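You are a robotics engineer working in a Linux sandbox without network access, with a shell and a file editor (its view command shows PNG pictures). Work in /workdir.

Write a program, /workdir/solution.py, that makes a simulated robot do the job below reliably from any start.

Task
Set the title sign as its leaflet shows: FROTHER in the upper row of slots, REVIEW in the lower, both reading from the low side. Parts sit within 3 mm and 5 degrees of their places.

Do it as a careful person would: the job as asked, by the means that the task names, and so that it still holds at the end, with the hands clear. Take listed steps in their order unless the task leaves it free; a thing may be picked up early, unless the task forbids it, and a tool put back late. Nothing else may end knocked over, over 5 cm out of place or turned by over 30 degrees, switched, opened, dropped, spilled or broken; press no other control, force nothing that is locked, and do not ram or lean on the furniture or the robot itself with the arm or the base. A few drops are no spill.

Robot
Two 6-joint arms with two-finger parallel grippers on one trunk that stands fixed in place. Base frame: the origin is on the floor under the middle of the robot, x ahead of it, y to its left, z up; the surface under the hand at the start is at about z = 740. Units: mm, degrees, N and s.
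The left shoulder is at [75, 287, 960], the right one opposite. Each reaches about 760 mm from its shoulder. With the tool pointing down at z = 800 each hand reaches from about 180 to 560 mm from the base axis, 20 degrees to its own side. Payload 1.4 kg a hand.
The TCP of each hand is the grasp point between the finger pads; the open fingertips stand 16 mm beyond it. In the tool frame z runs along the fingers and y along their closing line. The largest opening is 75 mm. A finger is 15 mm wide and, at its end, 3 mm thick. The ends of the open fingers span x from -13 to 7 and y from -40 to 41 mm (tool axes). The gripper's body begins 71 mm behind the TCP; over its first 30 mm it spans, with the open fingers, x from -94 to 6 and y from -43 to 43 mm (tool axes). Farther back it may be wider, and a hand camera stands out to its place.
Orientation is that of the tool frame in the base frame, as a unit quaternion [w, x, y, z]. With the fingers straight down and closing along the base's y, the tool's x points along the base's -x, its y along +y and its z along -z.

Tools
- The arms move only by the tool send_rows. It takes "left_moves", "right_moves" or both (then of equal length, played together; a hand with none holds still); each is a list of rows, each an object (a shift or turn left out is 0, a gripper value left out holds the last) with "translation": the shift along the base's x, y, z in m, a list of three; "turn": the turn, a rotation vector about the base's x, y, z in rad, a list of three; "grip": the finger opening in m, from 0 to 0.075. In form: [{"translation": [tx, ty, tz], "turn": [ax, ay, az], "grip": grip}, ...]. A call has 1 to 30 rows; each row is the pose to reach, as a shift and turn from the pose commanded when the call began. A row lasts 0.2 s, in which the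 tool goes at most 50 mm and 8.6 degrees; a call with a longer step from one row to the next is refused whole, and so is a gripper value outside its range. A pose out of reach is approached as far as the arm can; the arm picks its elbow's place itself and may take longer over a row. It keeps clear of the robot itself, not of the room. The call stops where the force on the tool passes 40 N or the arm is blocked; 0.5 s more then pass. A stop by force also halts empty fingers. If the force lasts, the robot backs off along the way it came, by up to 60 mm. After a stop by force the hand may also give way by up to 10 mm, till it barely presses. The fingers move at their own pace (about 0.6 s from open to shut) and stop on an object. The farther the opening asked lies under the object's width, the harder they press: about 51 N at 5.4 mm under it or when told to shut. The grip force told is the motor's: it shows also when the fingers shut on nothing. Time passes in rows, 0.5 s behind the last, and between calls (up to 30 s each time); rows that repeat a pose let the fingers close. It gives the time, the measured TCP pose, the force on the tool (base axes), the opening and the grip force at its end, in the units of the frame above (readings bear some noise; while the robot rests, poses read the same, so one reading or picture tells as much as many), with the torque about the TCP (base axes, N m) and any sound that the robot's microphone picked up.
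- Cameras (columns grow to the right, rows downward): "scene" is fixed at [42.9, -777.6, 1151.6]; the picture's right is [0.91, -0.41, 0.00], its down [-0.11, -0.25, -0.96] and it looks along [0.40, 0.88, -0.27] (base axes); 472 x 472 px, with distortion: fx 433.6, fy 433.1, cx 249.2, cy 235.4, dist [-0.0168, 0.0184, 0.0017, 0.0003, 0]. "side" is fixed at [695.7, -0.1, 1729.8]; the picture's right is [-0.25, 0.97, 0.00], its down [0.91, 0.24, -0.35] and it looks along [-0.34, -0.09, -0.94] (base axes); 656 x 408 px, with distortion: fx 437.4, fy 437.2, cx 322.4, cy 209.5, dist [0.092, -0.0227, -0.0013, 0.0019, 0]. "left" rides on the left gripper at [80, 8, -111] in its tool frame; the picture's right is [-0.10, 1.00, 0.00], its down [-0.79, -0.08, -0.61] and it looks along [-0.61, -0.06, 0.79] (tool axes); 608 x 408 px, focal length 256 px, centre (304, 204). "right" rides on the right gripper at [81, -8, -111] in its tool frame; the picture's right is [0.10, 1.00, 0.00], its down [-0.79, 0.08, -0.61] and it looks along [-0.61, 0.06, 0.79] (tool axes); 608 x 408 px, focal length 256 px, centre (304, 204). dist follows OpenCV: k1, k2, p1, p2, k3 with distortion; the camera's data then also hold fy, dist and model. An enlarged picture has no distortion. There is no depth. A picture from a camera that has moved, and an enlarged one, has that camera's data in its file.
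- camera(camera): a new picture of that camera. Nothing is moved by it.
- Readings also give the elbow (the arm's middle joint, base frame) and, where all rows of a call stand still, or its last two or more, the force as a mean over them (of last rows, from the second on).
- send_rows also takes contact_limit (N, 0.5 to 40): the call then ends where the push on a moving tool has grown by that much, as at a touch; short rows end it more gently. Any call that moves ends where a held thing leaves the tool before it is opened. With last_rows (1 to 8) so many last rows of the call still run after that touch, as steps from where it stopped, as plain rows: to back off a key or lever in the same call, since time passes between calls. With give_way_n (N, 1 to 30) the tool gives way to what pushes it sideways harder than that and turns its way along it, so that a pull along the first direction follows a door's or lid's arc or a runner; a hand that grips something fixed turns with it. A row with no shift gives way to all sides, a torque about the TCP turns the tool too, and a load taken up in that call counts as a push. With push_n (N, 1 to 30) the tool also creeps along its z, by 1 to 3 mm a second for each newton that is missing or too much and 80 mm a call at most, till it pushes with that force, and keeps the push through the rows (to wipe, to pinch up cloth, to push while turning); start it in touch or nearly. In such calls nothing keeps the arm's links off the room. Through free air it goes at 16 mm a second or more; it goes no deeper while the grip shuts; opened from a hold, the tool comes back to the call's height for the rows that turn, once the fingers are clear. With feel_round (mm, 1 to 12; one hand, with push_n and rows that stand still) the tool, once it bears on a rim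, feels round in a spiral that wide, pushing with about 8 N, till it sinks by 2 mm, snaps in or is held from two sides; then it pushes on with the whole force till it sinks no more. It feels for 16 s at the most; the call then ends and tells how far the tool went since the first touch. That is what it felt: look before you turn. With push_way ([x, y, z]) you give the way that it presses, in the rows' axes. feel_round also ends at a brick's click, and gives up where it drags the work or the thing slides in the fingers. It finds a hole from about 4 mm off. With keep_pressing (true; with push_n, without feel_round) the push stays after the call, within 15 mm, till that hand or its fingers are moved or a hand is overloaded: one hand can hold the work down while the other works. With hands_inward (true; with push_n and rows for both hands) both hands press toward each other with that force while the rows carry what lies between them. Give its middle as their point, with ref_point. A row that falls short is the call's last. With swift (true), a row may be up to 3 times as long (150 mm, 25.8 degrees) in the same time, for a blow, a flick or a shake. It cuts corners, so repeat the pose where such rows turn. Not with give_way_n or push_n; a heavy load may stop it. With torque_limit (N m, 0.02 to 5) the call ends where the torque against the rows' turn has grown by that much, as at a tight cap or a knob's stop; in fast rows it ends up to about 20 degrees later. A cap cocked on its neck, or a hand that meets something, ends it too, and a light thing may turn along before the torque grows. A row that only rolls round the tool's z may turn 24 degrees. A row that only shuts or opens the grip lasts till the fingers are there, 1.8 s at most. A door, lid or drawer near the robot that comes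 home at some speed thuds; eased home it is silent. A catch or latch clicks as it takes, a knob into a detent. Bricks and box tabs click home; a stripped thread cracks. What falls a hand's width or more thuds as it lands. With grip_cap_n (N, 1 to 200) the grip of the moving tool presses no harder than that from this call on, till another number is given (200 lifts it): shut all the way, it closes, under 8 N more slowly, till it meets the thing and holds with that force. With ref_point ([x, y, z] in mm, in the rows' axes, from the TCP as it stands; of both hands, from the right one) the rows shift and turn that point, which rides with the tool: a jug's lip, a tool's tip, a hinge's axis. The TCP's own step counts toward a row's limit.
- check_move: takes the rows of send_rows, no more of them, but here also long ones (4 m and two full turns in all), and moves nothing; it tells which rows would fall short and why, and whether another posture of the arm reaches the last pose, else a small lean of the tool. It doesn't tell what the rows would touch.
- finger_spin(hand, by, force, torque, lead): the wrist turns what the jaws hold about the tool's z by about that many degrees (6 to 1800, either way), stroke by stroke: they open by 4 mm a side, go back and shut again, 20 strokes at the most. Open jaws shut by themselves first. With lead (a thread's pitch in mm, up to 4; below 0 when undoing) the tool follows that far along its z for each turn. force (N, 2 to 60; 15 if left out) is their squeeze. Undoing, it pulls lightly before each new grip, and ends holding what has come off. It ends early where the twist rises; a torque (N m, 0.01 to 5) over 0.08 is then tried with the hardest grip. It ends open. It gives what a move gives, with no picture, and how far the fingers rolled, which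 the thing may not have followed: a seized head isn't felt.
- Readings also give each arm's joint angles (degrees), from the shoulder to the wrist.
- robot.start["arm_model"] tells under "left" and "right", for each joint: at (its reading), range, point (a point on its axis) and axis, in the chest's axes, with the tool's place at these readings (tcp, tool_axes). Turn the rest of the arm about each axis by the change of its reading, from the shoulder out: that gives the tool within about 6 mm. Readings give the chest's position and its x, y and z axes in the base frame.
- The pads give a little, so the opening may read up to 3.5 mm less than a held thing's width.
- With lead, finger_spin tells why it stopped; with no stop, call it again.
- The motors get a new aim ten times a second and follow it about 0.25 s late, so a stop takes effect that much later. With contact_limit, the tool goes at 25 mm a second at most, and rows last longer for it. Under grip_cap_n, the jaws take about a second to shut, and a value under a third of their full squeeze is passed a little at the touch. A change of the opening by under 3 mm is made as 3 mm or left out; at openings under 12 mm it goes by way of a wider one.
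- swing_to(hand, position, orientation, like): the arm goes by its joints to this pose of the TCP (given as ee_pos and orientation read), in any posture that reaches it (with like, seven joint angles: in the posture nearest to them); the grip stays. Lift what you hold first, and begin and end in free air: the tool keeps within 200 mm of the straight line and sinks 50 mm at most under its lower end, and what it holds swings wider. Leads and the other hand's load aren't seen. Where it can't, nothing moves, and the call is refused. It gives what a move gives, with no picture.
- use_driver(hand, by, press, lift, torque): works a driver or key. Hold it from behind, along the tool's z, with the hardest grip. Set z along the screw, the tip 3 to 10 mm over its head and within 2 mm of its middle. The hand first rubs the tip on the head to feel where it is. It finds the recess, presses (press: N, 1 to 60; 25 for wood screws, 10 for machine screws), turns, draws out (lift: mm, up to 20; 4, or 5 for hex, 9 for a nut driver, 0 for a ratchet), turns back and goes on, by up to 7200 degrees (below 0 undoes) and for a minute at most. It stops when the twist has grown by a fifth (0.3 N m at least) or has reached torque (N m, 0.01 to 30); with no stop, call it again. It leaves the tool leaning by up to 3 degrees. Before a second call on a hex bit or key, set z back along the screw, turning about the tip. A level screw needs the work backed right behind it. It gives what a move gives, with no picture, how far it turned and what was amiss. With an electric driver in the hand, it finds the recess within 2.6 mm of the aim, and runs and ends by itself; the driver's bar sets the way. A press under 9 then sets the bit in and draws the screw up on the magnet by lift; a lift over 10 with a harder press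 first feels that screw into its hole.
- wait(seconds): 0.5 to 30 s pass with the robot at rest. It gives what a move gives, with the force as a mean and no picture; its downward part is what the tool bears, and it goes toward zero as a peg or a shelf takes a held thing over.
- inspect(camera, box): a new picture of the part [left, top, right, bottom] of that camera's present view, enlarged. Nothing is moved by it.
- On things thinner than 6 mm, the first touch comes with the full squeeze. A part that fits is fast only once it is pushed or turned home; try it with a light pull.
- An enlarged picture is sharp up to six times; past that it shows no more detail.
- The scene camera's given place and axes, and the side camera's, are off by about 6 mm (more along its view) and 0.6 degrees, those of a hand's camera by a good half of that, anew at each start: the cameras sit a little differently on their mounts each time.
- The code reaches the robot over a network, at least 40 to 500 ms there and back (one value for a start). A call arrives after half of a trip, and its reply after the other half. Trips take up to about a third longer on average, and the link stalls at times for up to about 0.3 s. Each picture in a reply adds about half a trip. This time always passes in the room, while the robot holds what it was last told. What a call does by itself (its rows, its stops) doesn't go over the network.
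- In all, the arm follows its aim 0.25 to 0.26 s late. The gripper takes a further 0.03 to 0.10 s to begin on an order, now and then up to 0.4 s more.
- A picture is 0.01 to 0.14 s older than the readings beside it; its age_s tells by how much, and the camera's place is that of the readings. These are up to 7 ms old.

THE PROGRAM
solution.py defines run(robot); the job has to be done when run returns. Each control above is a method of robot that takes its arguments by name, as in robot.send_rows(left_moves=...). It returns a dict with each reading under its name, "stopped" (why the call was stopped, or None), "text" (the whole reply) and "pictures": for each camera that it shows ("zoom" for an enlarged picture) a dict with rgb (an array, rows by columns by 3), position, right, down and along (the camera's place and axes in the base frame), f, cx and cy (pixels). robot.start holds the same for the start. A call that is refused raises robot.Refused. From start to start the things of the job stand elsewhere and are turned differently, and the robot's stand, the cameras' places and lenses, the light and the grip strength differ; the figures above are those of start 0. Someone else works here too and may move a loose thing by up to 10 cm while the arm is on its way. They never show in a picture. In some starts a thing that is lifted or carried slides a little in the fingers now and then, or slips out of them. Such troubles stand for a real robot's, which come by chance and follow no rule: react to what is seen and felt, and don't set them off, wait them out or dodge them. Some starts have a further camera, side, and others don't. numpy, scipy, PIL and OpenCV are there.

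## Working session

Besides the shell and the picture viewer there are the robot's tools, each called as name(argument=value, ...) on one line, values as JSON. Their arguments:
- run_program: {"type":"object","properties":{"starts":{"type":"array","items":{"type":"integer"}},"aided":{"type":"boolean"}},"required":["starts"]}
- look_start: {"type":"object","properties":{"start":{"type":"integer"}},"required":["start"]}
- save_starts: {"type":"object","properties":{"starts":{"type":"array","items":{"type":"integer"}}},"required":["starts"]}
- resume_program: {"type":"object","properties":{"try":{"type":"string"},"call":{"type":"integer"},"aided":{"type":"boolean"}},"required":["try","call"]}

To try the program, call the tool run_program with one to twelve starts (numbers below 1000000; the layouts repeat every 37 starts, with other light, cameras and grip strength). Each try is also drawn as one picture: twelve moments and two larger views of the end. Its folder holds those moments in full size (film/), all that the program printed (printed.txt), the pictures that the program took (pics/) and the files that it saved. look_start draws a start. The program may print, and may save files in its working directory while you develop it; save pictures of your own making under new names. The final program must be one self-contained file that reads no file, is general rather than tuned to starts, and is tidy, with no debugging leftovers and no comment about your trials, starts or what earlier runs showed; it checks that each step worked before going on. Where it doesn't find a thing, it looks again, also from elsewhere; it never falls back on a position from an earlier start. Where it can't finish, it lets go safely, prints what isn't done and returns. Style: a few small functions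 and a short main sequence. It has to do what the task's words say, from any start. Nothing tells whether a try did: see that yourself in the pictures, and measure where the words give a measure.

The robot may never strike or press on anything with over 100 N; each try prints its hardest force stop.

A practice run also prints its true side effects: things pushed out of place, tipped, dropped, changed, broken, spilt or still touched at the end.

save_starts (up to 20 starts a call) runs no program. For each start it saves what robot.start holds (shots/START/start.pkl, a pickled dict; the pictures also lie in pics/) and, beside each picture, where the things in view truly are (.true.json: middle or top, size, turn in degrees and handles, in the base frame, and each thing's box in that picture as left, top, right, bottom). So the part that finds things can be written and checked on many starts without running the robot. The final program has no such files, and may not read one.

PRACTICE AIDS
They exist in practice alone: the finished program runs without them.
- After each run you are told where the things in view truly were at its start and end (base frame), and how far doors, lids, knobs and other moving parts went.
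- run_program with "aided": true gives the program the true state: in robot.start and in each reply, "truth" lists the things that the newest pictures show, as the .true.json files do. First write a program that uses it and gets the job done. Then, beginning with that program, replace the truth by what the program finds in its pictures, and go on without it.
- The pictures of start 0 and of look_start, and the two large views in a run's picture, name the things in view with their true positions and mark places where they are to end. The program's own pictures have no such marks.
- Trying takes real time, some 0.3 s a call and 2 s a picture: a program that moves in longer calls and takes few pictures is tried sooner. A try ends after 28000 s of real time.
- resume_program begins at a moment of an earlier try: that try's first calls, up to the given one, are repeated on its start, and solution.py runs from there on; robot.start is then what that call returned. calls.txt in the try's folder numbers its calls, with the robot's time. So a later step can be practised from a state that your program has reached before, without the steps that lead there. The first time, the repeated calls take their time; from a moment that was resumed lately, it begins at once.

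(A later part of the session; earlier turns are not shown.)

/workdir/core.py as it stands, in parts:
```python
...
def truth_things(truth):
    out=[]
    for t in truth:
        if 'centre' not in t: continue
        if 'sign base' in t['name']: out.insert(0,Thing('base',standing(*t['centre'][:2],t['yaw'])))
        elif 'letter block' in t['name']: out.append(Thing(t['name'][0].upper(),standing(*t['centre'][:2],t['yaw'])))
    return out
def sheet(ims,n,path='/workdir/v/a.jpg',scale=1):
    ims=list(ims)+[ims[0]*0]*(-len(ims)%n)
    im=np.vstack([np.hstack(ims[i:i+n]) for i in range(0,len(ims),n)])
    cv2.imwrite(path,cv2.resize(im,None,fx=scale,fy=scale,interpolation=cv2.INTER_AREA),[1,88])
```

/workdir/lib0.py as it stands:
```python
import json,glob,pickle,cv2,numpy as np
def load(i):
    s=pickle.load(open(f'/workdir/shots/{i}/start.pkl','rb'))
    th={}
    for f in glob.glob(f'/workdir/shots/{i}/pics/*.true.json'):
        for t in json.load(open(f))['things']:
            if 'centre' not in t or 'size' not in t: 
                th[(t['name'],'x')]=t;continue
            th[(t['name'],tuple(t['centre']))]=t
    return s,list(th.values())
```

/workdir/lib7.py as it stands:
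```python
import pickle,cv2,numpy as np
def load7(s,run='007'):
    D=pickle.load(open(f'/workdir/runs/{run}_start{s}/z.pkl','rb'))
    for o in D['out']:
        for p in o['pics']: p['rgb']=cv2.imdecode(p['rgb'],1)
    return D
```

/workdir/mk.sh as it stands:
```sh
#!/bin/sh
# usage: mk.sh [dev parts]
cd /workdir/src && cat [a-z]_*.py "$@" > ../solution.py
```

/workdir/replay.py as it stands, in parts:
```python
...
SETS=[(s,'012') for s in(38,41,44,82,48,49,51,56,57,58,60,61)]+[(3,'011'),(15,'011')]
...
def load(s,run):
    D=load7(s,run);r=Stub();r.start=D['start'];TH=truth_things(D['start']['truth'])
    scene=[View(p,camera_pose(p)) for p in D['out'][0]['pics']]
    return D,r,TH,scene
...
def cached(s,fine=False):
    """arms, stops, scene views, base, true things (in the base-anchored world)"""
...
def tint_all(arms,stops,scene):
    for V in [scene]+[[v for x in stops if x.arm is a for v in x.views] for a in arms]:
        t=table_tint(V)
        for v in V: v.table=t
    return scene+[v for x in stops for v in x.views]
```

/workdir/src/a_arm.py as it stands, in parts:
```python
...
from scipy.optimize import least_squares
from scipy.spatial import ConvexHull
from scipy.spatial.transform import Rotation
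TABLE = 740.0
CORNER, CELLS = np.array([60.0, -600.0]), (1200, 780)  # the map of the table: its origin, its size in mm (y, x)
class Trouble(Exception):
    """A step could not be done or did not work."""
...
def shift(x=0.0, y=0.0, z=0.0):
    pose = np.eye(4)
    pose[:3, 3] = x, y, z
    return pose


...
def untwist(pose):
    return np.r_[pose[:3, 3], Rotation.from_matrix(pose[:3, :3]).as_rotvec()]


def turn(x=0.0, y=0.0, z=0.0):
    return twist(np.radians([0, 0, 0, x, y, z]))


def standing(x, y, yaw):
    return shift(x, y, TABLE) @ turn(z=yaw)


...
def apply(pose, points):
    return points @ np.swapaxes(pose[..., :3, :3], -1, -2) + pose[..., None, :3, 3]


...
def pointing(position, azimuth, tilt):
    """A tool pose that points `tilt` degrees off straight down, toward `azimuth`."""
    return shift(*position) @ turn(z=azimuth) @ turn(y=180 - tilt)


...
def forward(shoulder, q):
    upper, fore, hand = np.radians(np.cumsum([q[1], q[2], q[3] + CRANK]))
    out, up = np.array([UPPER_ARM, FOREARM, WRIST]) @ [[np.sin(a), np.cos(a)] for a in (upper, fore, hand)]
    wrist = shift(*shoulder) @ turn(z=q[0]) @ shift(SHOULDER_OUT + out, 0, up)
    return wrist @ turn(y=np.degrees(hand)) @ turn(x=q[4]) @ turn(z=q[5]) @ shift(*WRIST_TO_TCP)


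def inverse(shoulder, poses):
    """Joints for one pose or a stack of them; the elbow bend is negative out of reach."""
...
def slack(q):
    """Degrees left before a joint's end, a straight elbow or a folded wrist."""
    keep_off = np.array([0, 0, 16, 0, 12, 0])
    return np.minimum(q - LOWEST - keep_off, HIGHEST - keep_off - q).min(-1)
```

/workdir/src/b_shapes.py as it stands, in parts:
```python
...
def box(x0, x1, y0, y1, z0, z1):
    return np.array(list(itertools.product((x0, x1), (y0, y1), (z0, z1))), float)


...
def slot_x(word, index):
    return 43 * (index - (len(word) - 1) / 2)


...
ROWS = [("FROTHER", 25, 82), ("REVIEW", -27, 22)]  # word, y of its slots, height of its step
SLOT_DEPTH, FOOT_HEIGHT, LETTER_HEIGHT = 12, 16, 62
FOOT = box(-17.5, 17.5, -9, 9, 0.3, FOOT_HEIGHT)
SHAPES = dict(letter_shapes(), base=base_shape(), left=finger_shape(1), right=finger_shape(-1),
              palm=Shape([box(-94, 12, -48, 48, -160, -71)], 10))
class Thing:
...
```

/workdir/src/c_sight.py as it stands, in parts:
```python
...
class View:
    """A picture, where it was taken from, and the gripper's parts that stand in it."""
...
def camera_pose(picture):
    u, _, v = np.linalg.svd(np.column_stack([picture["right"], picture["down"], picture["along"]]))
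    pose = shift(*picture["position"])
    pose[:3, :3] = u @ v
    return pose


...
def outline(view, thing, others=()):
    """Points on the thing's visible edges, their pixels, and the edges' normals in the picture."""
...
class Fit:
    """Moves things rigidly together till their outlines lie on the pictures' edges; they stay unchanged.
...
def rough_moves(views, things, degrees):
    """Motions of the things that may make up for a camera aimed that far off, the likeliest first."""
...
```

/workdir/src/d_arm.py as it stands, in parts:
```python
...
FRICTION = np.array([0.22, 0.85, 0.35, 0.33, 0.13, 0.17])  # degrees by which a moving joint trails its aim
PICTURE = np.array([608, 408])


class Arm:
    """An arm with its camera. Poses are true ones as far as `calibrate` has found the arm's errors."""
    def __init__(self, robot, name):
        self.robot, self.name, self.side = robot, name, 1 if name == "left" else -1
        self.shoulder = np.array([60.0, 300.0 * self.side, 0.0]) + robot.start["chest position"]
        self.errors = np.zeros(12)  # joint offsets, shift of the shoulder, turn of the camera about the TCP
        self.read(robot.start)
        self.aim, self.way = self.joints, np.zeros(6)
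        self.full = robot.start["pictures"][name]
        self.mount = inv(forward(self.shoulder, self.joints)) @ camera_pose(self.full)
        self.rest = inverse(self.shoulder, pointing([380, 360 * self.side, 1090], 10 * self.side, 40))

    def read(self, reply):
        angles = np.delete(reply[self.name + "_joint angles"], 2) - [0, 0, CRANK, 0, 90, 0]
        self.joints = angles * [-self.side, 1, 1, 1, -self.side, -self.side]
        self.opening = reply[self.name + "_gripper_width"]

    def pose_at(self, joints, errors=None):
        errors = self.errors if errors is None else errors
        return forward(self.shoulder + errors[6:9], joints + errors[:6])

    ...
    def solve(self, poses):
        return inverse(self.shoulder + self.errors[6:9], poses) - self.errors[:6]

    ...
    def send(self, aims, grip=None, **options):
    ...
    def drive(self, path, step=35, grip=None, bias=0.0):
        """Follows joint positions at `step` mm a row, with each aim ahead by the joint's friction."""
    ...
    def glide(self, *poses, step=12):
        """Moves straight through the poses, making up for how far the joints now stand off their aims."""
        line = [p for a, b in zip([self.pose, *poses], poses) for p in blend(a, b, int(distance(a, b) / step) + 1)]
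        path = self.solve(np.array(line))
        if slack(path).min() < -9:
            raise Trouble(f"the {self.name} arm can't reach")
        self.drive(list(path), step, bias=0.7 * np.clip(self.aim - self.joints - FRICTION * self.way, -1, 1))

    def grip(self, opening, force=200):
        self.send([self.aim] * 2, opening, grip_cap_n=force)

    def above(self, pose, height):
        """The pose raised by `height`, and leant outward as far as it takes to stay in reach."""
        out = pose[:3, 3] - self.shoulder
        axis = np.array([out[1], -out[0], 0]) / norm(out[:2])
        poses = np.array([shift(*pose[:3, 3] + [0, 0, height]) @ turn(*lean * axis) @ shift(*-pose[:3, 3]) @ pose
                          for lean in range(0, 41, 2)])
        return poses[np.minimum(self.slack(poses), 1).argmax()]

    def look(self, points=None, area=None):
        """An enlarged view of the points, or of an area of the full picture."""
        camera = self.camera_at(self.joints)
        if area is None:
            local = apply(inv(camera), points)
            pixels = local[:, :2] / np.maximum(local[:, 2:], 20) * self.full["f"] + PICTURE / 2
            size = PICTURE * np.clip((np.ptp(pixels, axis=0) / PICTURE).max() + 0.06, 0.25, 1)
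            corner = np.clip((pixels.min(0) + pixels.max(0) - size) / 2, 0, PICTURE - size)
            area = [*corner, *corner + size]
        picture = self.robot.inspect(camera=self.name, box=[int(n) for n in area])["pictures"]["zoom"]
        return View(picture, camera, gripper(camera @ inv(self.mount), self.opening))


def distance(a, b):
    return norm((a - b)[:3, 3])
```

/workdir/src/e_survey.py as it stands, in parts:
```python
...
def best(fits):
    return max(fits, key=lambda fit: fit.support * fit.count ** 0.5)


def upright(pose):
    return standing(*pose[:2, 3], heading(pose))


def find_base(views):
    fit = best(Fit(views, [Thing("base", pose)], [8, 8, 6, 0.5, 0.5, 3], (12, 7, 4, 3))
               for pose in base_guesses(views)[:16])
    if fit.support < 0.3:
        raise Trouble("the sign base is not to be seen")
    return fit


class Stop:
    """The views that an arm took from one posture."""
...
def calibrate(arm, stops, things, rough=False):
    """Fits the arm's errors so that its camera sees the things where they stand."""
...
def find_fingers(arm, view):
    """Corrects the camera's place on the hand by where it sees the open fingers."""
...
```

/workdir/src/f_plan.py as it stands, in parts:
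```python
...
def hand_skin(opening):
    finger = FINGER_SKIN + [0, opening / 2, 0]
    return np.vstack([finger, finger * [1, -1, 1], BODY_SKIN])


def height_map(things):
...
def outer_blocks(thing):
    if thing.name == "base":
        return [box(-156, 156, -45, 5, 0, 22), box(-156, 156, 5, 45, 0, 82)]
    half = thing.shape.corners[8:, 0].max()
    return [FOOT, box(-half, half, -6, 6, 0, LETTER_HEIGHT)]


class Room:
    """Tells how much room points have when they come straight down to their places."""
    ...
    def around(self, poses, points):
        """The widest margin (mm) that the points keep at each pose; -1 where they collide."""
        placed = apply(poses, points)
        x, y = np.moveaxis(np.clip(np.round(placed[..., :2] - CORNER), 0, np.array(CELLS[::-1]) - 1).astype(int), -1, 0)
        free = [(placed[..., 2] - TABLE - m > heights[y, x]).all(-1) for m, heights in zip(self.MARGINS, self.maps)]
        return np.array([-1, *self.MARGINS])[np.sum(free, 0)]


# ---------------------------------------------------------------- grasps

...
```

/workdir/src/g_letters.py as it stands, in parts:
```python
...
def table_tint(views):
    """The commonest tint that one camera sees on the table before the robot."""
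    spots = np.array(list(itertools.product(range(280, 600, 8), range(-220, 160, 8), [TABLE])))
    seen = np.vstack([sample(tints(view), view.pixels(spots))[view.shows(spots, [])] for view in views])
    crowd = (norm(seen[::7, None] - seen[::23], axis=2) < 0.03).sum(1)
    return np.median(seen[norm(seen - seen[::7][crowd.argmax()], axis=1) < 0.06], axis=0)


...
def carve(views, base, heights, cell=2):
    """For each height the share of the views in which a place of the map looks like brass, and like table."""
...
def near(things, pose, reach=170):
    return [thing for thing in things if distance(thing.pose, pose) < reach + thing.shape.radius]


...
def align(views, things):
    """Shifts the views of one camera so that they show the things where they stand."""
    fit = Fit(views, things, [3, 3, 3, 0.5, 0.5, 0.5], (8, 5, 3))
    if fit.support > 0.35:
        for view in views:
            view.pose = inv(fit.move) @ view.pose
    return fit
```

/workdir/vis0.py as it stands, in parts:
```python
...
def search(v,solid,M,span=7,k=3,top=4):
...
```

```bash
cd /workdir; export OMP_NUM_THREADS=1; cp -r src bak/src1
python - <<'E'
s=open('src/a_arm.py').read()
s=s.replace("from scipy.spatial import ConvexHull","from scipy.sparse.csgraph import dijkstra\nfrom scipy.spatial import ConvexHull")
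open('src/a_arm.py','w').write(s)

s=open('src/d_arm.py').read()
s=s.replace("""PICTURE = np.array([608, 408])
""","""PICTURE = np.array([608, 408])
TRAVEL = 975  # height of the TCP at which a hanging letter clears the full sign
""")
s=s.replace("""        self.read(robot.start)
""","""        self.drift = np.eye(4)  # what a close look has shown to be left of them at this posture
        self.read(robot.start)
""")
s=s.replace("return forward(self.shoulder + errors[6:9], joints + errors[:6])","return self.drift @ forward(self.shoulder + errors[6:9], joints + errors[:6])")
s=s.replace("return inverse(self.shoulder + self.errors[6:9], poses) - self.errors[:6]","return inverse(self.shoulder + self.errors[6:9], inv(self.drift) @ poses) - self.errors[:6]")
s=s.replace("""    def look(self""","""    def column(self, pose, height):
        \"\"\"Joint positions on the way down from the travel height to `height` over the pose.\"\"\"
        return [self.solve(self.above(pose, h)) for h in [*np.arange(TRAVEL - pose[2, 3], height + 15, -40), height]]

    def way_up(self):
        path = self.column(self.pose, 25)[::-1] if self.pose[2, 3] < TRAVEL - 25 else []
        self.drift = np.eye(4)
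        return path

    def travel(self, pose, height, grip=None):
        self.drive(self.way_up() + self.column(pose, height), grip=grip)

    def park(self):
        if abs(self.joints - self.rest).max() > 5:
            self.drive(self.way_up() + [self.rest])

    def look(self""")
open('src/d_arm.py','w').write(s)

s=open('src/f_plan.py').read()
s=s[:s.index("# ---------------------------------------------------------------- grasps")].rstrip()+"\n"
open('src/f_plan.py','w').write(s)
E
git mv 2>/dev/null; mv src/f_plan.py src/f_room.py
cat > src/h_survey.py <<'E'


# ---------------------------------------------------------------- surveying the table

class Table:
    """What stands on the table: the base, the loose letters, the letters in their slots, and the rest."""

    def __init__(self, base, loose, bare, clutter):
        self.base, self.loose, self.bare, self.clutter, self.seated = base, loose, bare, clutter, {}

    def things(self, but=None):
        return [thing for thing in [self.base, *self.seated.values(), *self.loose] if thing is not but]

    def heights(self, but=None):
        return np.maximum(self.clutter, height_map(self.things(but)))

    def slot(self, row, index):
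        word, y, top = ROWS[row]
        return self.base.pose @ shift(slot_x(word, index), y, top - SLOT_DEPTH)


def map_table(views, things):
    """Where the table is bare or under known things, and heights that stand for all that isn't known."""
    shares, seen = (cv2.resize(layers[0], CELLS[::-1]) for layers in carve(views, things[0], (0,)))
    known = ndimage.maximum_filter(height_map(things) > 0, 25)
    green = cv2.morphologyEx(np.uint8(shares[..., 1] > 0.15), cv2.MORPH_OPEN, np.ones((9, 9)))
    inside = cv2.fillConvexPoly(np.zeros_like(green), cv2.convexHull(cv2.findNonZero(green)), 1)
    unknown = cv2.morphologyEx(np.uint8((green == 0) & ~known & (seen > 0.5)), cv2.MORPH_OPEN, np.ones((13, 13)))
    return (inside > 0) & (known | (green > 0)), unknown * np.uint8(40 + 40 * inside)


def scene_views(robot, size=160):
    picture = robot.start["pictures"]["scene"]
    pixels = View(picture, camera_pose(picture)).pixels(box(200, 750, -430, 280, TABLE, TABLE + 80))
    limits = picture["rgb"].shape[1::-1]
    xs, ys = (np.linspace(min(low, limit - size), max(high - size, 0), int(np.ceil((high - low) / size))).astype(int)
              for low, high, limit in zip(*np.clip([pixels.min(0), pixels.max(0)], 0, limits), limits))
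    pictures = [robot.inspect(camera="scene", box=[int(n) for n in (x, y, x + size, y + size)])["pictures"]["zoom"]
                for y in ys for x in xs]
    return [View(picture, camera_pose(picture)) for picture in pictures]


def viewpoint(arm, target, azimuth, elevation, reach):
    """Joints with which the camera sees the target, as nearly from there as the arm can."""
    changes = itertools.product(range(-40, 41, 10), range(-15, 16, 5), range(-150, 151, 30))
    for turned, raised, farther in sorted(changes, key=lambda change: norm(np.divide(change, [1, 0.6, 5]))):
        pose = (pointing(target, azimuth + turned, 73 - elevation - raised) @ turn(y=-17) @ shift(z=-reach - farther)
                @ turn(y=17) @ shift(-80, 0, 111))
        joints = arm.solve(pose)
        if slack(joints) > 6 and pose[2, 3] > 930 and joints[2] < 125 and abs(joints[0]) < 75:
            return joints
    return None


def tour(arm, base):
    """Looks at the table from several sides."""
    (x, y), stops = base.pose[:2, 3], []
    for ahead, azimuth, elevation, reach in [(x - 70, 0, 48, 400), (320, 15, 62, 380), (330, 65, 48, 400),
                                             (x - 110, 45, 42, 400), (x - 100, 90, 48, 400), (x + 70, 85, 45, 430),
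                                             (x + 40, 30, 50, 380)]:
        joints = viewpoint(arm, [ahead, y, TABLE + 30], -azimuth * arm.side, elevation, reach)
        if joints is not None:
            arm.drive([joints], grip=0 if arm.knows_fingers else 75)
            if not arm.knows_fingers:
                arm.knows_fingers = find_fingers(arm, arm.look(area=[182, 150, 426, 313]))
                arm.grip(0)
            stops.append(Stop(arm, [arm.look(area=[left, 0, left + 304, 204]) for left in (0, 304)]))
    arm.park()
    return stops


def survey(robot, arms):
    for arm in arms:
        arm.park()
    scene = scene_views(robot)
    fit = find_base(scene)
    base = Thing("base", upright(fit.pose))
    for view in scene:
        view.pose = base.pose @ inv(fit.pose) @ view.pose
    tours = [tour(arm, base) for arm in arms]
    cameras = [scene] + [[view for stop in stops for view in stop.views] for stops in tours]
    for views in cameras:
        tint = table_tint(views)
        for view in views:
            view.table = tint
    for arm, stops in zip(arms, tours):
        calibrate(arm, stops, [base], rough=True)
        calibrate(arm, stops, [base])
    views = sum(cameras, [])
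    letters = CHEAT(robot, base) #DBG
    for arm, stops in zip(arms, tours):
        calibrate(arm, stops, [base, *letters])
        arm.tint = stops[0].views[0].table
    for group in [scene] + [stop.views for stops in tours for stop in stops]:
        align(group, [base, *letters])
    return Table(base, letters, *map_table(views, [base, *letters]))
E
cat > src/i_plan.py <<'E'


# ---------------------------------------------------------------- planning

GRIP_HEIGHTS = dict(O=43, R=49, H=54, V=59, W=59)  # where a letter is widest; the top bar for the others
TIGHTNESS = {10: 0, 7: 0.05, 4: 0.3, 2: 0.8, 1: 2}  # what it costs to pass things by so many mm


class Grasp:
    """`hold` is the tool's pose in the letter's frame."""

    def __init__(self, arm, hold, width, cost):
        self.arm, self.hold, self.width, self.cost = arm, hold, width, cost


def grasps(arms, name):
    """Grasps across the letter's width and across its faces, at all tilts."""
    width = 2 * SHAPES[name].corners[8:, 0].max()
    kinds = [(azimuth, width, GRIP_HEIGHTS.get(name, 56)) for azimuth in (90, -90)] + [(0, 12, 48), (180, 12, 48)]
    return [Grasp(arm, pointing([0, 0, height], azimuth, tilt) @ shift(3, 0, -6), across, abs(tilt - 15) / 100)
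            for arm in arms for azimuth, across, height in kinds for tilt in range(-18, 70, 3)]


def free_stances(table, letter):
    """Poses in which the letter could be put down, and what each costs."""
    gaps = ndimage.distance_transform_edt(table.bare & (table.heights(but=letter) == 0))
    spots = [(x, y, gaps[int(y - CORNER[1]), int(x - CORNER[0])]) for x in range(240, 541, 25) for y in range(-300, 301, 25)]
    return [(standing(x, y, yaw), max(55 - gap, 0) / 30 + distance(standing(x, y, 0), letter.pose) / 1000)
            for x, y, gap in spots if gap > 34 for yaw in range(0, 360, 30)]


def strain(options, stances):
    """For each stance and grasp, how near the arm comes to its limits there and just above."""
    tools = stances[:, None] @ np.array([grasp.hold for grasp in options])
    ease = np.zeros(tools.shape[:2])
    for arm in {grasp.arm for grasp in options}:
        own = [grasp.arm is arm for grasp in options]
        ease[:, own] = np.minimum(arm.slack(tools[:, own]), arm.slack(shift(z=25) @ tools[:, own]))
    return np.where(ease > 1, 1 + np.exp(-ease / 7) * 2 + [grasp.cost for grasp in options], np.inf)


def route(arms, table, letter, goals):
    """The cheapest way of picking up and putting down that ends at one of the goals.

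    Gives its cost, its first grasp and the pose at which that is let go.
    """
    options, room = grasps(arms, letter.name), Room(table.heights(but=letter))
    between = free_stances(table, letter)
    stances = np.array([letter.pose, *goals, *[pose for pose, _ in between]])
    costs = strain(options, stances) + np.r_[np.zeros(1 + len(goals)), [cost for _, cost in between]][:, None]
    count, checked = len(stances), set()
    while True:
        rows, columns = np.nonzero(np.isfinite(costs))
        graph = csr_array((costs[rows, columns], (rows, columns + count)), (count + len(options),) * 2)
        totals, before, _ = dijkstra(graph, False, range(1, 1 + len(goals)), True, min_only=True)
        chain = [0]
        while before[chain[-1]] >= 0:
            chain.append(before[chain[-1]])
        if np.isinf(totals[0]):
            return np.inf, None, None
        if checked.issuperset(chain[::2]):
            return totals[0], options[chain[1] - count], stances[chain[2]]
        for row in set(chain[::2]) - checked:
            checked.add(row)
            for column in np.flatnonzero(np.isfinite(costs[row])):
                grasp, play = options[column], RELEASE if 0 < row <= len(goals) else APPROACH
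                margin = room.around(stances[row] @ grasp.hold, hand_skin(grasp.width + play))
                costs[row, column] += TIGHTNESS.get(margin, np.inf)


APPROACH, RELEASE = 14, 6  # how much wider than the letter the fingers open
E
sed -i 's/from scipy.sparse.csgraph import dijkstra/from scipy.sparse import csr_array\nfrom scipy.sparse.csgraph import dijkstra/' src/a_arm.py
sed -i 's/^        self.read(robot.start)$/        self.knows_fingers, self.tint = False, None\n        self.read(robot.start)/' src/d_arm.py
cat > t27.py <<'E'
from replay import *
ims=[]
for s,_ in SETS[int(sys.argv[1])::2]:
    arms,stops,scene,base,TW=cached(s,True);V=tint_all(arms,stops,scene)
    T=Table(base,TW[1:],*map_table(V,TW));t=time.time();line=[]
    h=T.heights();im=np.dstack([h*3,T.bare*np.uint8(90),T.clutter*3]);ims.append(im[120:920:2,60:740:2].transpose(1,0,2)[::-1,::-1].copy())
    for r,(word,_,_) in enumerate(ROWS):
        for i,c in enumerate(word):
            goals=[T.slot(r,i)@turn(z=y) for y in (0,180)[:1+(c in SYMMETRIC)]]
            res=[(route(arms,T,l,goals),l) for l in T.loose if l.name==c]
            (cost,g,to),l=min(res,key=lambda x:x[0][0]);line.append('%s%.1f'%(c,cost))
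            T.loose.remove(l);T.seated[r,i]=Thing(c,goals[0])
    print(s,s%37,*line,'%.0fs'%(time.time()-t),flush=True)
sheet(ims,4,'v/a%s.jpg'%sys.argv[1])
E
python t27.py 0 > o0 & python t27.py 1 > o1; wait; cat o0 o1
```

```text
38 1 F5.5 R4.9 Oinf T4.4 H4.4 E4.3 R5.0 R2.4 E4.3 Vinf I2.4 E4.5 W4.0 10s
44 7 F5.3 R4.6 Oinf T5.4 H4.5 E4.4 R7.4 R3.1 E4.9 V4.3 I2.6 E3.3 Winf 12s
48 11 F4.8 R4.6 O7.2 T4.6 H4.3 E4.3 R4.3 R4.4 E4.2 Vinf Iinf E2.3 W4.3 9s
51 14 F3.0 R6.8 O7.4 T4.2 H4.7 E4.1 R7.2 Rinf E3.4 V3.3 I2.7 Einf Winf 16s
57 20 F5.7 R2.2 O2.4 T4.6 H4.4 E4.2 R4.2 R3.4 Einf Vinf Iinf Einf Winf 9s
60 23 F2.5 R6.7 Oinf T5.5 H4.5 E5.0 R6.8 R4.4 E6.4 V4.5 I2.9 Einf Winf 24s
3 3 F4.9 R3.1 O5.1 T2.9 H3.5 E3.2 R3.6 R4.9 E3.3 Vinf I2.2 E2.1 Winf 10s
41 4 F4.8 R6.8 Oinf T4.5 H4.5 E4.5 R7.0 R4.8 E4.3 V4.2 I2.6 E2.7 Winf 10s
82 8 F7.0 R5.2 Oinf T4.4 H6.8 E4.5 R6.8 R3.1 Einf V4.1 I2.4 Einf Winf 20s
49 12 F3.1 R3.5 O4.5 T4.3 H3.7 E4.4 R6.2 R7.4 Einf Vinf Iinf Einf Winf 11s
56 19 F5.8 Rinf Oinf T7.1 H7.0 E5.3 R6.9 Rinf E7.2 V3.6 I2.7 E4.9 Winf 58s
58 21 F4.5 R7.3 Oinf T5.6 H6.7 E4.6 Rinf Rinf E4.3 V3.2 I2.5 E4.5 W6.5 10s
61 24 F2.1 R2.7 O2.6 T2.5 Hinf E2.2 R3.2 R5.4 E6.8 V4.1 Iinf E5.3 Winf 8s
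15 15 F5.3 R7.4 O7.2 T4.6 H4.7 E5.5 R8.0 Rinf Einf Vinf Iinf Einf Winf 7s
```

View /workdir/v/a0.jpg

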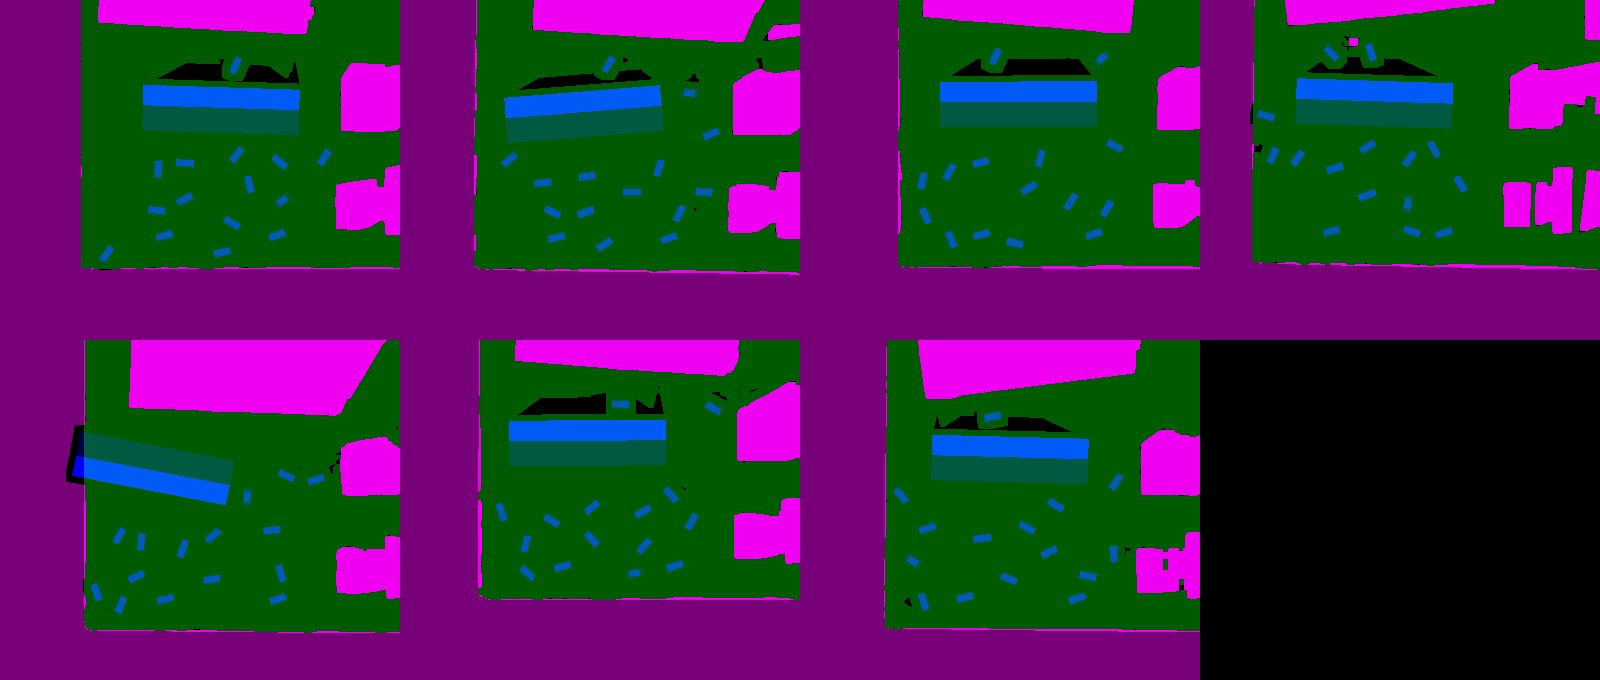

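```bash
cd /workdir; export OMP_NUM_THREADS=1
python - <<'E'
s=open('src/f_room.py').read()
s=s.replace("""    half = thing.shape.corners[8:, 0].max()
    return [FOOT, box(-half, half, -6, 6, 0, LETTER_HEIGHT)]""","""    half = 11 if thing.pose[2, 3] > TABLE + 8 else thing.shape.corners[8:, 0].max()  # the slots leave room for a finger
    return [FOOT, box(-half, half, -6, 6, 0, LETTER_HEIGHT)]""")
open('src/f_room.py','w').write(s)
s=open('src/i_plan.py').read()
s=s.replace("O=43,","O=45,")
open('src/i_plan.py','w').write(s)
E
cat > src/j_work.py <<'E'


# ---------------------------------------------------------------- picking and placing

def corners(*things):
    return np.vstack([apply(thing.pose, thing.shape.corners) for thing in things])


def locate(arm, view, thing, others, spread, degrees=0):
    """Corrects the arm's pose by where the view shows a thing; `degrees` is how far to search."""
    moves = rough_moves([view], [thing], degrees)[:4] if degrees else [np.eye(4)]
    fit = best(Fit([view], [Thing(thing.name, move @ thing.pose)], spread, (10, 6, 4, 3),
                   [other for other in others if other is not thing]) for move in moves)
    LOG('locate', thing.name, fit, deg6(inv(thing.pose) @ fit.pose), view, [Thing(thing.name, fit.pose)], others) #DBG
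    if fit.support < 0.35:
        raise Trouble(f"the {thing.name} is not where it was")
    change = thing.pose @ inv(fit.pose)
    arm.drift, view.pose = change @ arm.drift, change @ view.pose


def in_hand(arm, view, name, hold, wide=False):
    """The tool's pose in the frame of the letter that it holds."""
    tool = view.pose @ inv(arm.mount)
    starts = [shift(x, 0, z) @ turn(y=lean) for x in (-4, 0, 4) for z in (-4, 0, 4) for lean in (-6, 0, 6)] if wide else [np.eye(4)]
    fit = best(Fit([view], [Thing(name, tool @ start @ inv(hold))], [3, 4, 3, 5, 3, 3], (12, 7, 4, 3)) for start in starts)
    LOG('in hand', name, fit, deg6(inv(tool @ inv(hold)) @ fit.pose), view, [Thing(name, fit.pose)], []) #DBG
    if fit.support < 0.3:
        raise Trouble(f"the {name} is not in the hand")
    return inv(fit.pose) @ tool


def pick(table, letter, grasp):
    arm, tool = grasp.arm, letter.pose @ grasp.hold
    arm.travel(tool, 45, grip=grasp.width + APPROACH)
    others = near(table.things(), letter.pose)
    locate(arm, arm.look(apply(letter.pose, box(-30, 30, -25, 25, -5, 70))), letter, others, [5, 5, 3, 1, 1, 4], 5)
    arm.glide(shift(z=22) @ tool, tool)
    LOG('at grasp', deg6(inv(letter.pose) @ arm.pose @ inv(grasp.hold)), deg6(inv(tool) @ arm.pose)[:3]) #DBG
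    arm.grip(0)
    LOG('opening', arm.opening, grasp.width) #DBG
    if not -5 < arm.opening - grasp.width < 3:
        raise Trouble(f"the {letter.name} was not caught")
    table.loose.remove(letter)
    arm.drive(arm.way_up())
    view = arm.look(corners(Thing(letter.name, arm.pose @ inv(grasp.hold))))
    return in_hand(arm, view, letter.name, grasp.hold, wide=True)


def let_go(arm, opening):
    arm.grip(opening)
    arm.glide(arm.above(arm.pose, 25))


def put_down(table, name, grasp, hold, stance):
    arm = grasp.arm
    arm.travel(stance @ hold, 30)
    arm.glide(shift(z=8) @ stance @ hold)
    arm.glide(shift(z=-3) @ stance @ hold, step=4)
    LOG('down', deg6(inv(stance) @ arm.pose @ inv(hold))) #DBG
    table.loose.append(Thing(name, upright(arm.pose @ inv(hold))))
    let_go(arm, grasp.width + APPROACH)


def offset(table, arm, name, hold, slot, degrees=0):
    """Looks at the held letter and its slot. Gives the hold and the letter's pose in the slot's frame."""
    held = Thing(name, arm.pose @ inv(hold))
    view = arm.look(np.vstack([corners(held), apply(slot, box(-55, 55, -25, 25, 0, SLOT_DEPTH))]))
    locate(arm, view, table.base, [held, *table.seated.values()], [4, 4, 4, 1, 1, 1], degrees)
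    hold = in_hand(arm, view, name, hold)
    LOG('offset', deg6(inv(slot) @ arm.pose @ inv(hold))) #DBG
    return hold, untwist(inv(slot) @ arm.pose @ inv(hold))


def insert(table, name, grasp, hold, slot):
    arm = grasp.arm
    arm.travel(slot @ hold, SLOT_DEPTH + 22)
    hold, off = offset(table, arm, name, hold, slot, 3)
    for _ in range(4):
        arm.glide(shift(z=SLOT_DEPTH + 5) @ slot @ hold, step=6)
        hold, off = offset(table, arm, name, hold, slot)
        if abs(off[:2]).max() < 0.9 or off[2] < SLOT_DEPTH - 2:
            break
    for _ in range(4):
        arm.glide(shift(z=-2) @ slot @ hold, step=4)
        hold, off = offset(table, arm, name, hold, slot)
        if off[2] < 3:
            break
    let_go(arm, grasp.width + RELEASE)
E
cat > src/dev_common.py <<'E'

import os,pickle,time
np.set_printoptions(precision=1,suppress=True,linewidth=200)
START=os.getcwd().split('start')[-1];NPIC=[0]
def deg6(P): d=untwist(P);return np.r_[d[:3],np.degrees(d[3:])]
def LOG(*a):
    out=[]
    for i,x in enumerate(a):
        if isinstance(x,Fit): out.append('s%.2f n%d'%(x.support,x.count))
        elif isinstance(x,View):
            im=(255*(x.rgb[:,:,::-1]/255.)**0.7).astype(np.uint8).copy()
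            for t in a[i+1]:
                for px,py in outline(x,t,[o for o in a[i+2] if o.name!=t.name])[1]: cv2.circle(im,(int(px*16),int(py*16)),14,(0,0,255),-1,cv2.LINE_AA,4)
            NPIC[0]+=1;cv2.imwrite('d%03d.jpg'%NPIC[0],im,[1,90]);out.append('#%d'%NPIC[0]);break
        elif isinstance(x,float): out.append('%.1f'%x)
        else: out.append(str(x))
    open('log.txt','a').write(' '.join(out)+'\n')
def CHEAT(robot,base):
    T=pickle.load(open('/workdir/cache/truth.pkl','rb'))[int(START)%37]
    W=base.pose@inv(T[0][1]);return [Thing(n,W@p) for n,p in T[1:]]
def cached_survey(robot,arms):
    path='/workdir/cache/state%s.pkl'%START
    if robot.start['t']>1:
        S=pickle.load(open(path,'rb'))
        for a,d in zip(arms,S['arms']): a.__dict__.update(d)
        return Table(Thing('base',S['base']),[Thing(*l) for l in S['loose']],S['bare'],S['clutter'])
    T=survey(robot,arms)
    pickle.dump(dict(arms=[{k:v for k,v in a.__dict__.items() if k!='robot'} for a in arms],base=T.base.pose,loose=[(l.name,l.pose) for l in T.loose],bare=T.bare,clutter=T.clutter),open(path,'wb'))
    robot.wait(seconds=0.5)
    return T
E
cat > src/dev_try1.py <<'E'

def run(robot):
    arms=[Arm(robot,h) for h in('left','right')]
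    T=cached_survey(robot,arms)
    for r,i in [(0,0),(0,1),(0,2),(0,3)]:
        c=ROWS[r][0][i]
        goals=[T.slot(r,i)@turn(z=y) for y in (0,180)[:1+(c in SYMMETRIC)]]
        while (r,i) not in T.seated:
            (cost,g,to),l=min(((route(arms,T,l,goals),l) for l in T.loose if l.name==c),key=lambda x:x[0][0])
            LOG('=====',c,cost,g.arm.name,g.width,l.pose[:2,3],'->',to[:3,3],np.degrees(np.arccos(-g.hold[2,2])))
            for a in arms:
                if a is not g.arm: a.park()
            hold=pick(T,l,g)
            if to[2,3]>TABLE+5: insert(T,c,g,hold,to);T.seated[r,i]=Thing(c,to)
            else: put_down(T,c,g,hold,to)
    for a in arms: a.park()
E
cat > t28.py <<'E'
from replay import *
from lib0 import load as load0
out={}
for i in range(26):
    s,tr=load0(i);out[i]=[(t.name,t.pose) for t in truth_things([t for t in tr if 'size' in t])]
for s,run in SETS:
    D=load7(s,run);out[s%37]=[(t.name,t.pose) for t in truth_things(D['start']['truth'])]
pickle.dump(out,open('cache/truth.pkl','wb'));print({k:len(v) for k,v in out.items()})
E
python t28.py; ./mk.sh dev_common.py dev_try1.py; python -c "import solution"
```

```text
{0: 16, 1: 16, 2: 16, 3: 16, 4: 16, 5: 16, 6: 15, 7: 16, 8: 16, 9: 16, 10: 16, 11: 16, 12: 16, 13: 16, 14: 16, 15: 16, 16: 15, 17: 16, 18: 16, 19: 16, 20: 16, 21: 16, 22: 15, 23: 16, 24: 16, 25: 16}
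```

run_program(starts=[0], aided=true)

```text
start 0: the program crashed; ended at 100 s after 83 calls; force stops 0; side effects: ts r6 is still touched; picture: runs/013_start0/film.png
truly, at the start (base frame, mm): stepped sign base middle [559.0, -8.0, 781.0], turned -89.0 degrees; f letter block middle [434.0, 145.0, 771.0], turned -93.0 degrees; r letter block middle [331.0, 81.0, 771.0], turned 94.0 degrees; o letter block middle [299.0, 147.0, 771.0], turned 64.0 degrees; t letter block middle [375.0, 94.0, 771.0], turned -52.0 degrees; h letter block middle [357.0, 163.0, 771.0], turned -173.0 degrees; e letter block middle [327.0, -99.0, 771.0], turned 112.0 degrees; r letter block middle [456.0, -162.0, 771.0], turned 173.0 degrees; r letter block middle [420.0, -112.0, 771.0], turned -25.0 degrees; e letter block middle [357.0, -23.0, 771.0], turned -70.0 degrees; v letter block middle [423.0, -35.0, 771.0], turned -64.0 degrees; i letter block middle [367.0, -179.0, 771.0], turned -158.0 degrees; e letter block middle [471.0, 54.0, 771.0], turned 60.0 degrees; w letter block middle [246.0, -87.0, 771.0], turned -41.0 degrees; l letter block middle [280.0, -180.0, 771.0], turned -71.0 degrees; p letter block middle [280.0, 45.0, 771.0], turned -75.0 degrees
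truly, at the end (base frame, mm): stepped sign base middle [559.0, -8.0, 781.0], turned -89.0 degrees; f letter block middle [581.0, 121.0, 842.0], turned -89.0 degrees; r letter block middle [331.0, 81.0, 771.0], turned 94.0 degrees; o letter block middle [299.0, 147.0, 771.0], turned 64.0 degrees; t letter block middle [375.0, 94.0, 771.0], turned -52.0 degrees; h letter block middle [357.0, 163.0, 771.0], turned -173.0 degrees; e letter block middle [327.0, -99.0, 771.0], turned 112.0 degrees; r letter block middle [455.0, -161.0, 939.0], turned 174.0 degrees; r letter block middle [420.0, -112.0, 771.0], turned -25.0 degrees; e letter block middle [357.0, -23.0, 771.0], turned -70.0 degrees; v letter block middle [423.0, -35.0, 771.0], turned -64.0 degrees; i letter block middle [367.0, -179.0, 771.0], turned -158.0 degrees; e letter block middle [471.0, 54.0, 771.0], turned 60.0 degrees; w letter block middle [246.0, -87.0, 771.0], turned -41.0 degrees; address label middle [505.0, -360.0, 815.0], turned -90.0 degrees; l letter block middle [280.0, -180.0, 771.0], turned -71.0 degrees
Traceback (most recent call last):
  File "solution.py", line 1062, in run
    hold=pick(T,l,g)
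  File "solution.py", line 977, in pick
    return in_hand(arm, view, letter.name, grasp.hold, wide=True)
  File "solution.py", line 959, in in_hand
    raise Trouble(f"the {name} is not in the hand")
<run_path>.Trouble: the R is not in the hand
```

```bash
cd /workdir; export OMP_NUM_THREADS=1; cat runs/013_start0/log.txt; grep -n wait runs/013_start0/calls.txt | cut -c1-100
cat > sh.py <<'E'
import sys,cv2,glob,numpy as np
d=glob.glob('runs/%s_start%s'%(sys.argv[1],sys.argv[2]))[0];n=[int(a) for a in sys.argv[3:]]
ims=[cv2.resize(cv2.imread('%s/d%03d.jpg'%(d,i)),(608,408))[::-1,::-1].copy() for i in n]
for i,im in zip(n,ims): cv2.putText(im,str(i),(5,25),0,.8,(255,0,0),2)
k=3 if len(ims)>4 else 2 if len(ims)>1 else 1;ims+=[ims[0]*0]*(-len(ims)%k)
cv2.imwrite('v/a.jpg',np.vstack([np.hstack(ims[i:i+k]) for i in range(0,len(ims),k)]),[1,88])
E
n=$(ls runs/013_start0/d*.jpg | wc -l); python sh.py 013 0 1 2 3 4 $((n-3)) $((n-2)) $((n-1)) $n
```

```text
===== F 2.3 left 32.0 [428.7 139.7] -> [576.5 116.6 810. ] 24.0
locate F s0.72 n168 [ 0.1 -0.7 -0.9  0.3  0.4  0.5] #1
at grasp [ 0.5 -1.2  0.9 -0.4 -0.  -0.2] [ 0.3 -0.4 -1.2]
opening 31.2 32.0
in hand F s0.68 n168 [ 0.3  0.5 -0.9  0.3 -0.1  0.4] #2
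locate base s0.76 n145 [-0.9  2.8 -0.   0.1  0.5  0.4] #3
in hand F s0.73 n161 [ 0.1  0.4 -0.2  0.  -0.1 -0.2] #4
offset [-0.5 -0.5 32.4 -0.2 -0.6 -0.4]
locate base s0.73 n108 [ 2.8 -2.6 -0.7 -0.2  0.1 -0.1] #5
in hand F s0.72 n161 [-0.  -0.7  0.2 -0.4  0.   0.1] #6
offset [-2.5 -1.3 12.1 -0.7 -0.1 -0.1]
locate base s0.76 n128 [-0.2  0.7  0.9  0.1 -0.1 -0. ] #7
in hand F s0.72 n169 [-0.   1.  -0.3  0.4  0.2 -0. ] #8
offset [ 2.   4.9 21.3  1.2 -0.  -0. ]
locate base s0.76 n103 [-2.2  0.4 -0.7 -0.2 -0.1  0.2] #9
in hand F s0.71 n161 [ 0.1 -0.3  0.2  0.  -0.2 -0.3] #10
offset [-0.7 -5.9 12.9 -0.8  0.2 -0.1]
locate base s0.75 n116 [ 0.  -1.  -1.7 -0.1  0.2 -0.1] #11
in hand F s0.70 n161 [-0.1  0.1  0.   0.1  0.1  0.2] #12
offset [-0.6  0.9 20.8  0.5 -0.1  0.3]
locate base s0.73 n111 [ 1.2 -0.4 -0.5 -0.  -0.1 -0.1] #13
in hand F s0.66 n161 [ 0.2 -0.4  0.2 -0.2 -0.2 -0.1] #14
offset [-0.   0.6  1.3 -0.1 -0.1  0.2]
===== R 3.3 left 32.0 [ 451.6 -167.2] -> [577.4  73.6 810. ] 45.0
locate R s0.61 n183 [ 1.9  8.8  4.8  2.1  0.3 -0.1] #15
at grasp [-3.2  1.1  9.8  0.3  1.1 -0.1] [-7.5  2.1 -6.3]
opening 31.2 32.0
in hand R s0.23 n163 [-0.5 -1.4 -9.4 -2.9  0.7 -0.3] #16
57:57 63.6 s wait
```

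View /workdir/v/a.jpg

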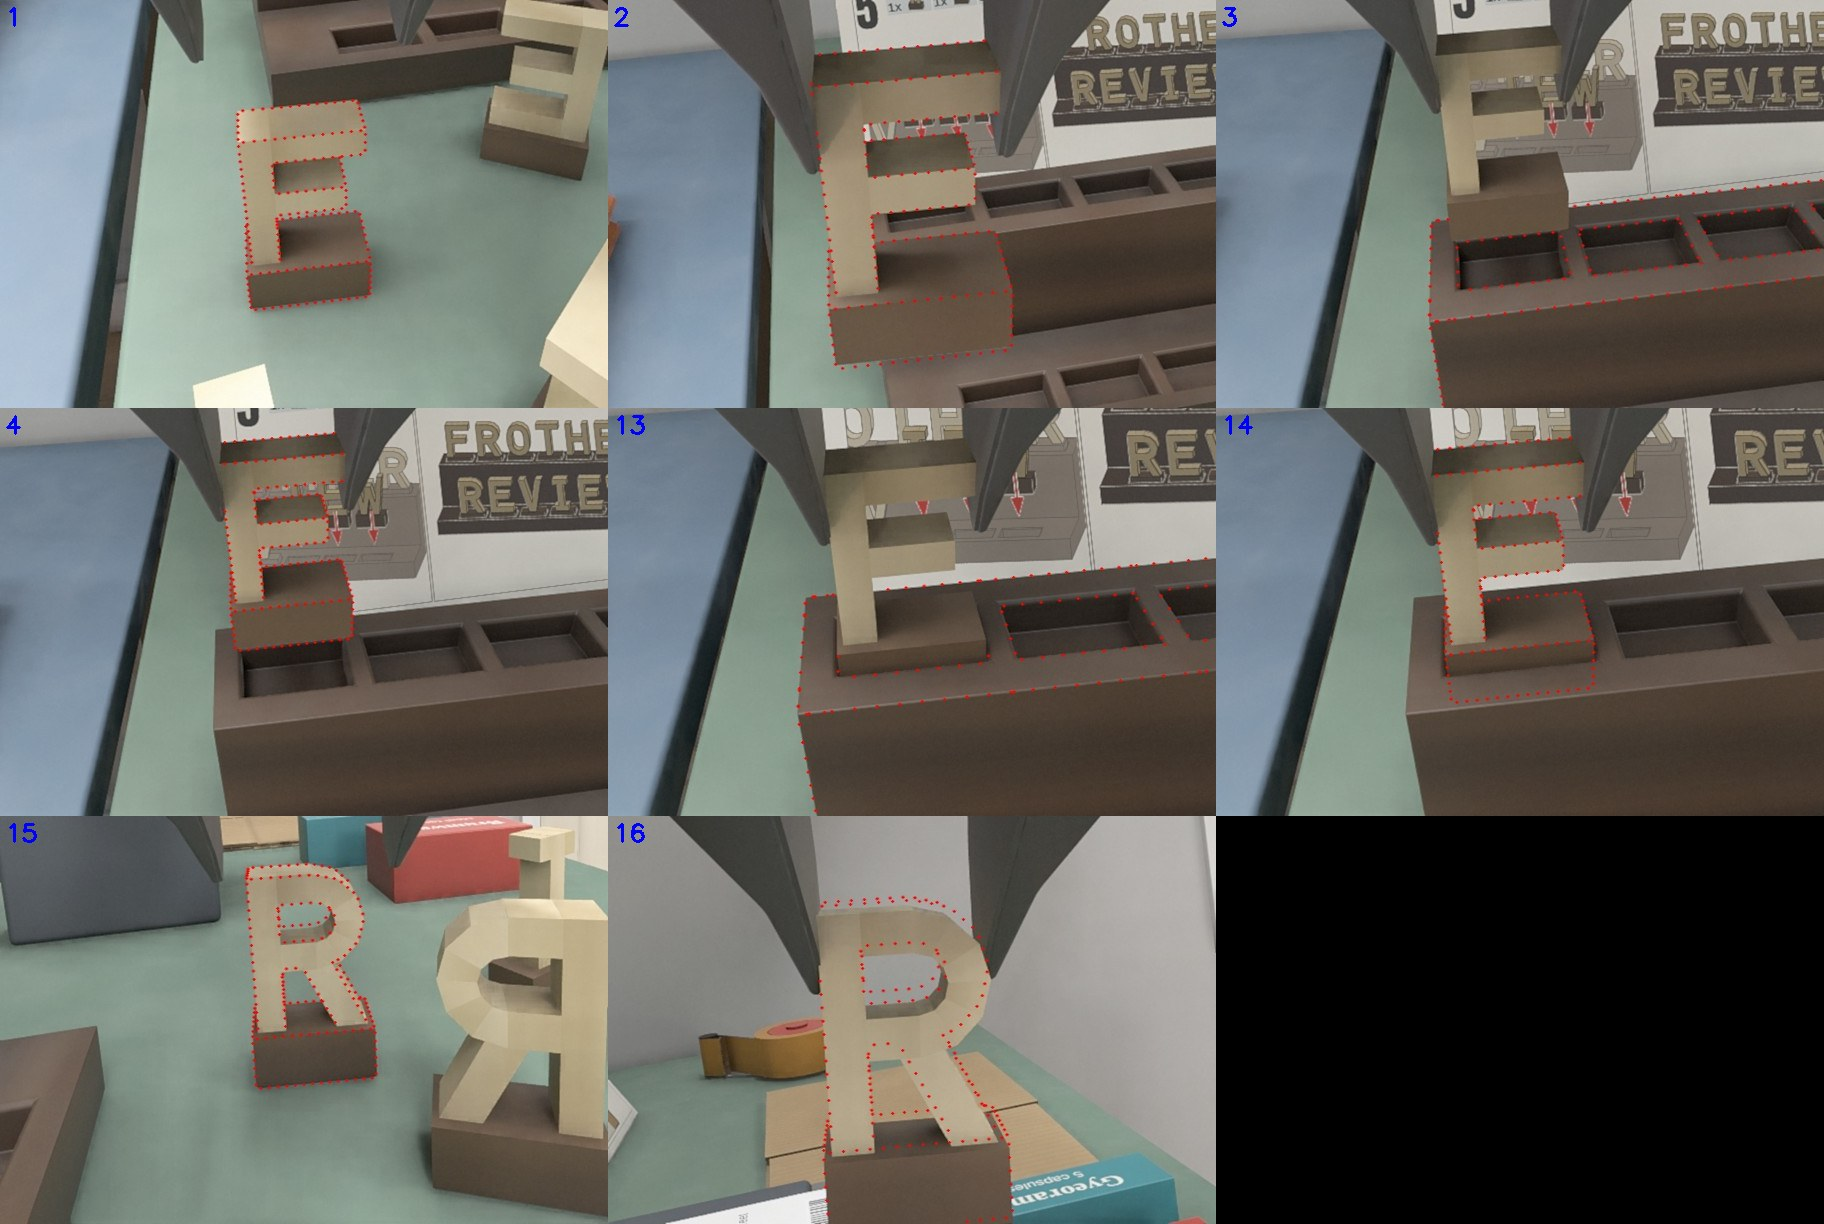

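```bash
cd /workdir; export OMP_NUM_THREADS=1
cat > src/dev_stair.py <<'E'

def run(robot):
    arms=[Arm(robot,h) for h in('left','right')]
    T=cached_survey(robot,arms);arm=arms[0];out=[]
    tool=T.slot(0,2)@pointing([0,0,56],90,33)@shift(3,0,-6)
    arm.travel(tool,45,grip=40)
    def see(deg=0):
        v=arm.look(area=[100,0,508,274]);locate(arm,v,T.base,[],[4,4,4,1,1,1],deg);return arm.pose
    see(3);a0=arm.aim.copy()
    for j,st in enumerate([.15,.25,.2,.25,.2,.2]):
        for k in [1]*7+[-1]*14+[1]*7:
            aim=arm.aim.copy();aim[j]+=k*st
            arm.send([aim]);P=see();d=arm.drift;arm.drift=np.eye(4);q=arm.solve(P);arm.drift=d
            out.append((j,aim,arm.joints,q,P))
    pickle.dump(out,open('stair.pkl','wb'))
E
./mk.sh dev_common.py dev_stair.py
```

```text
(no output)
```

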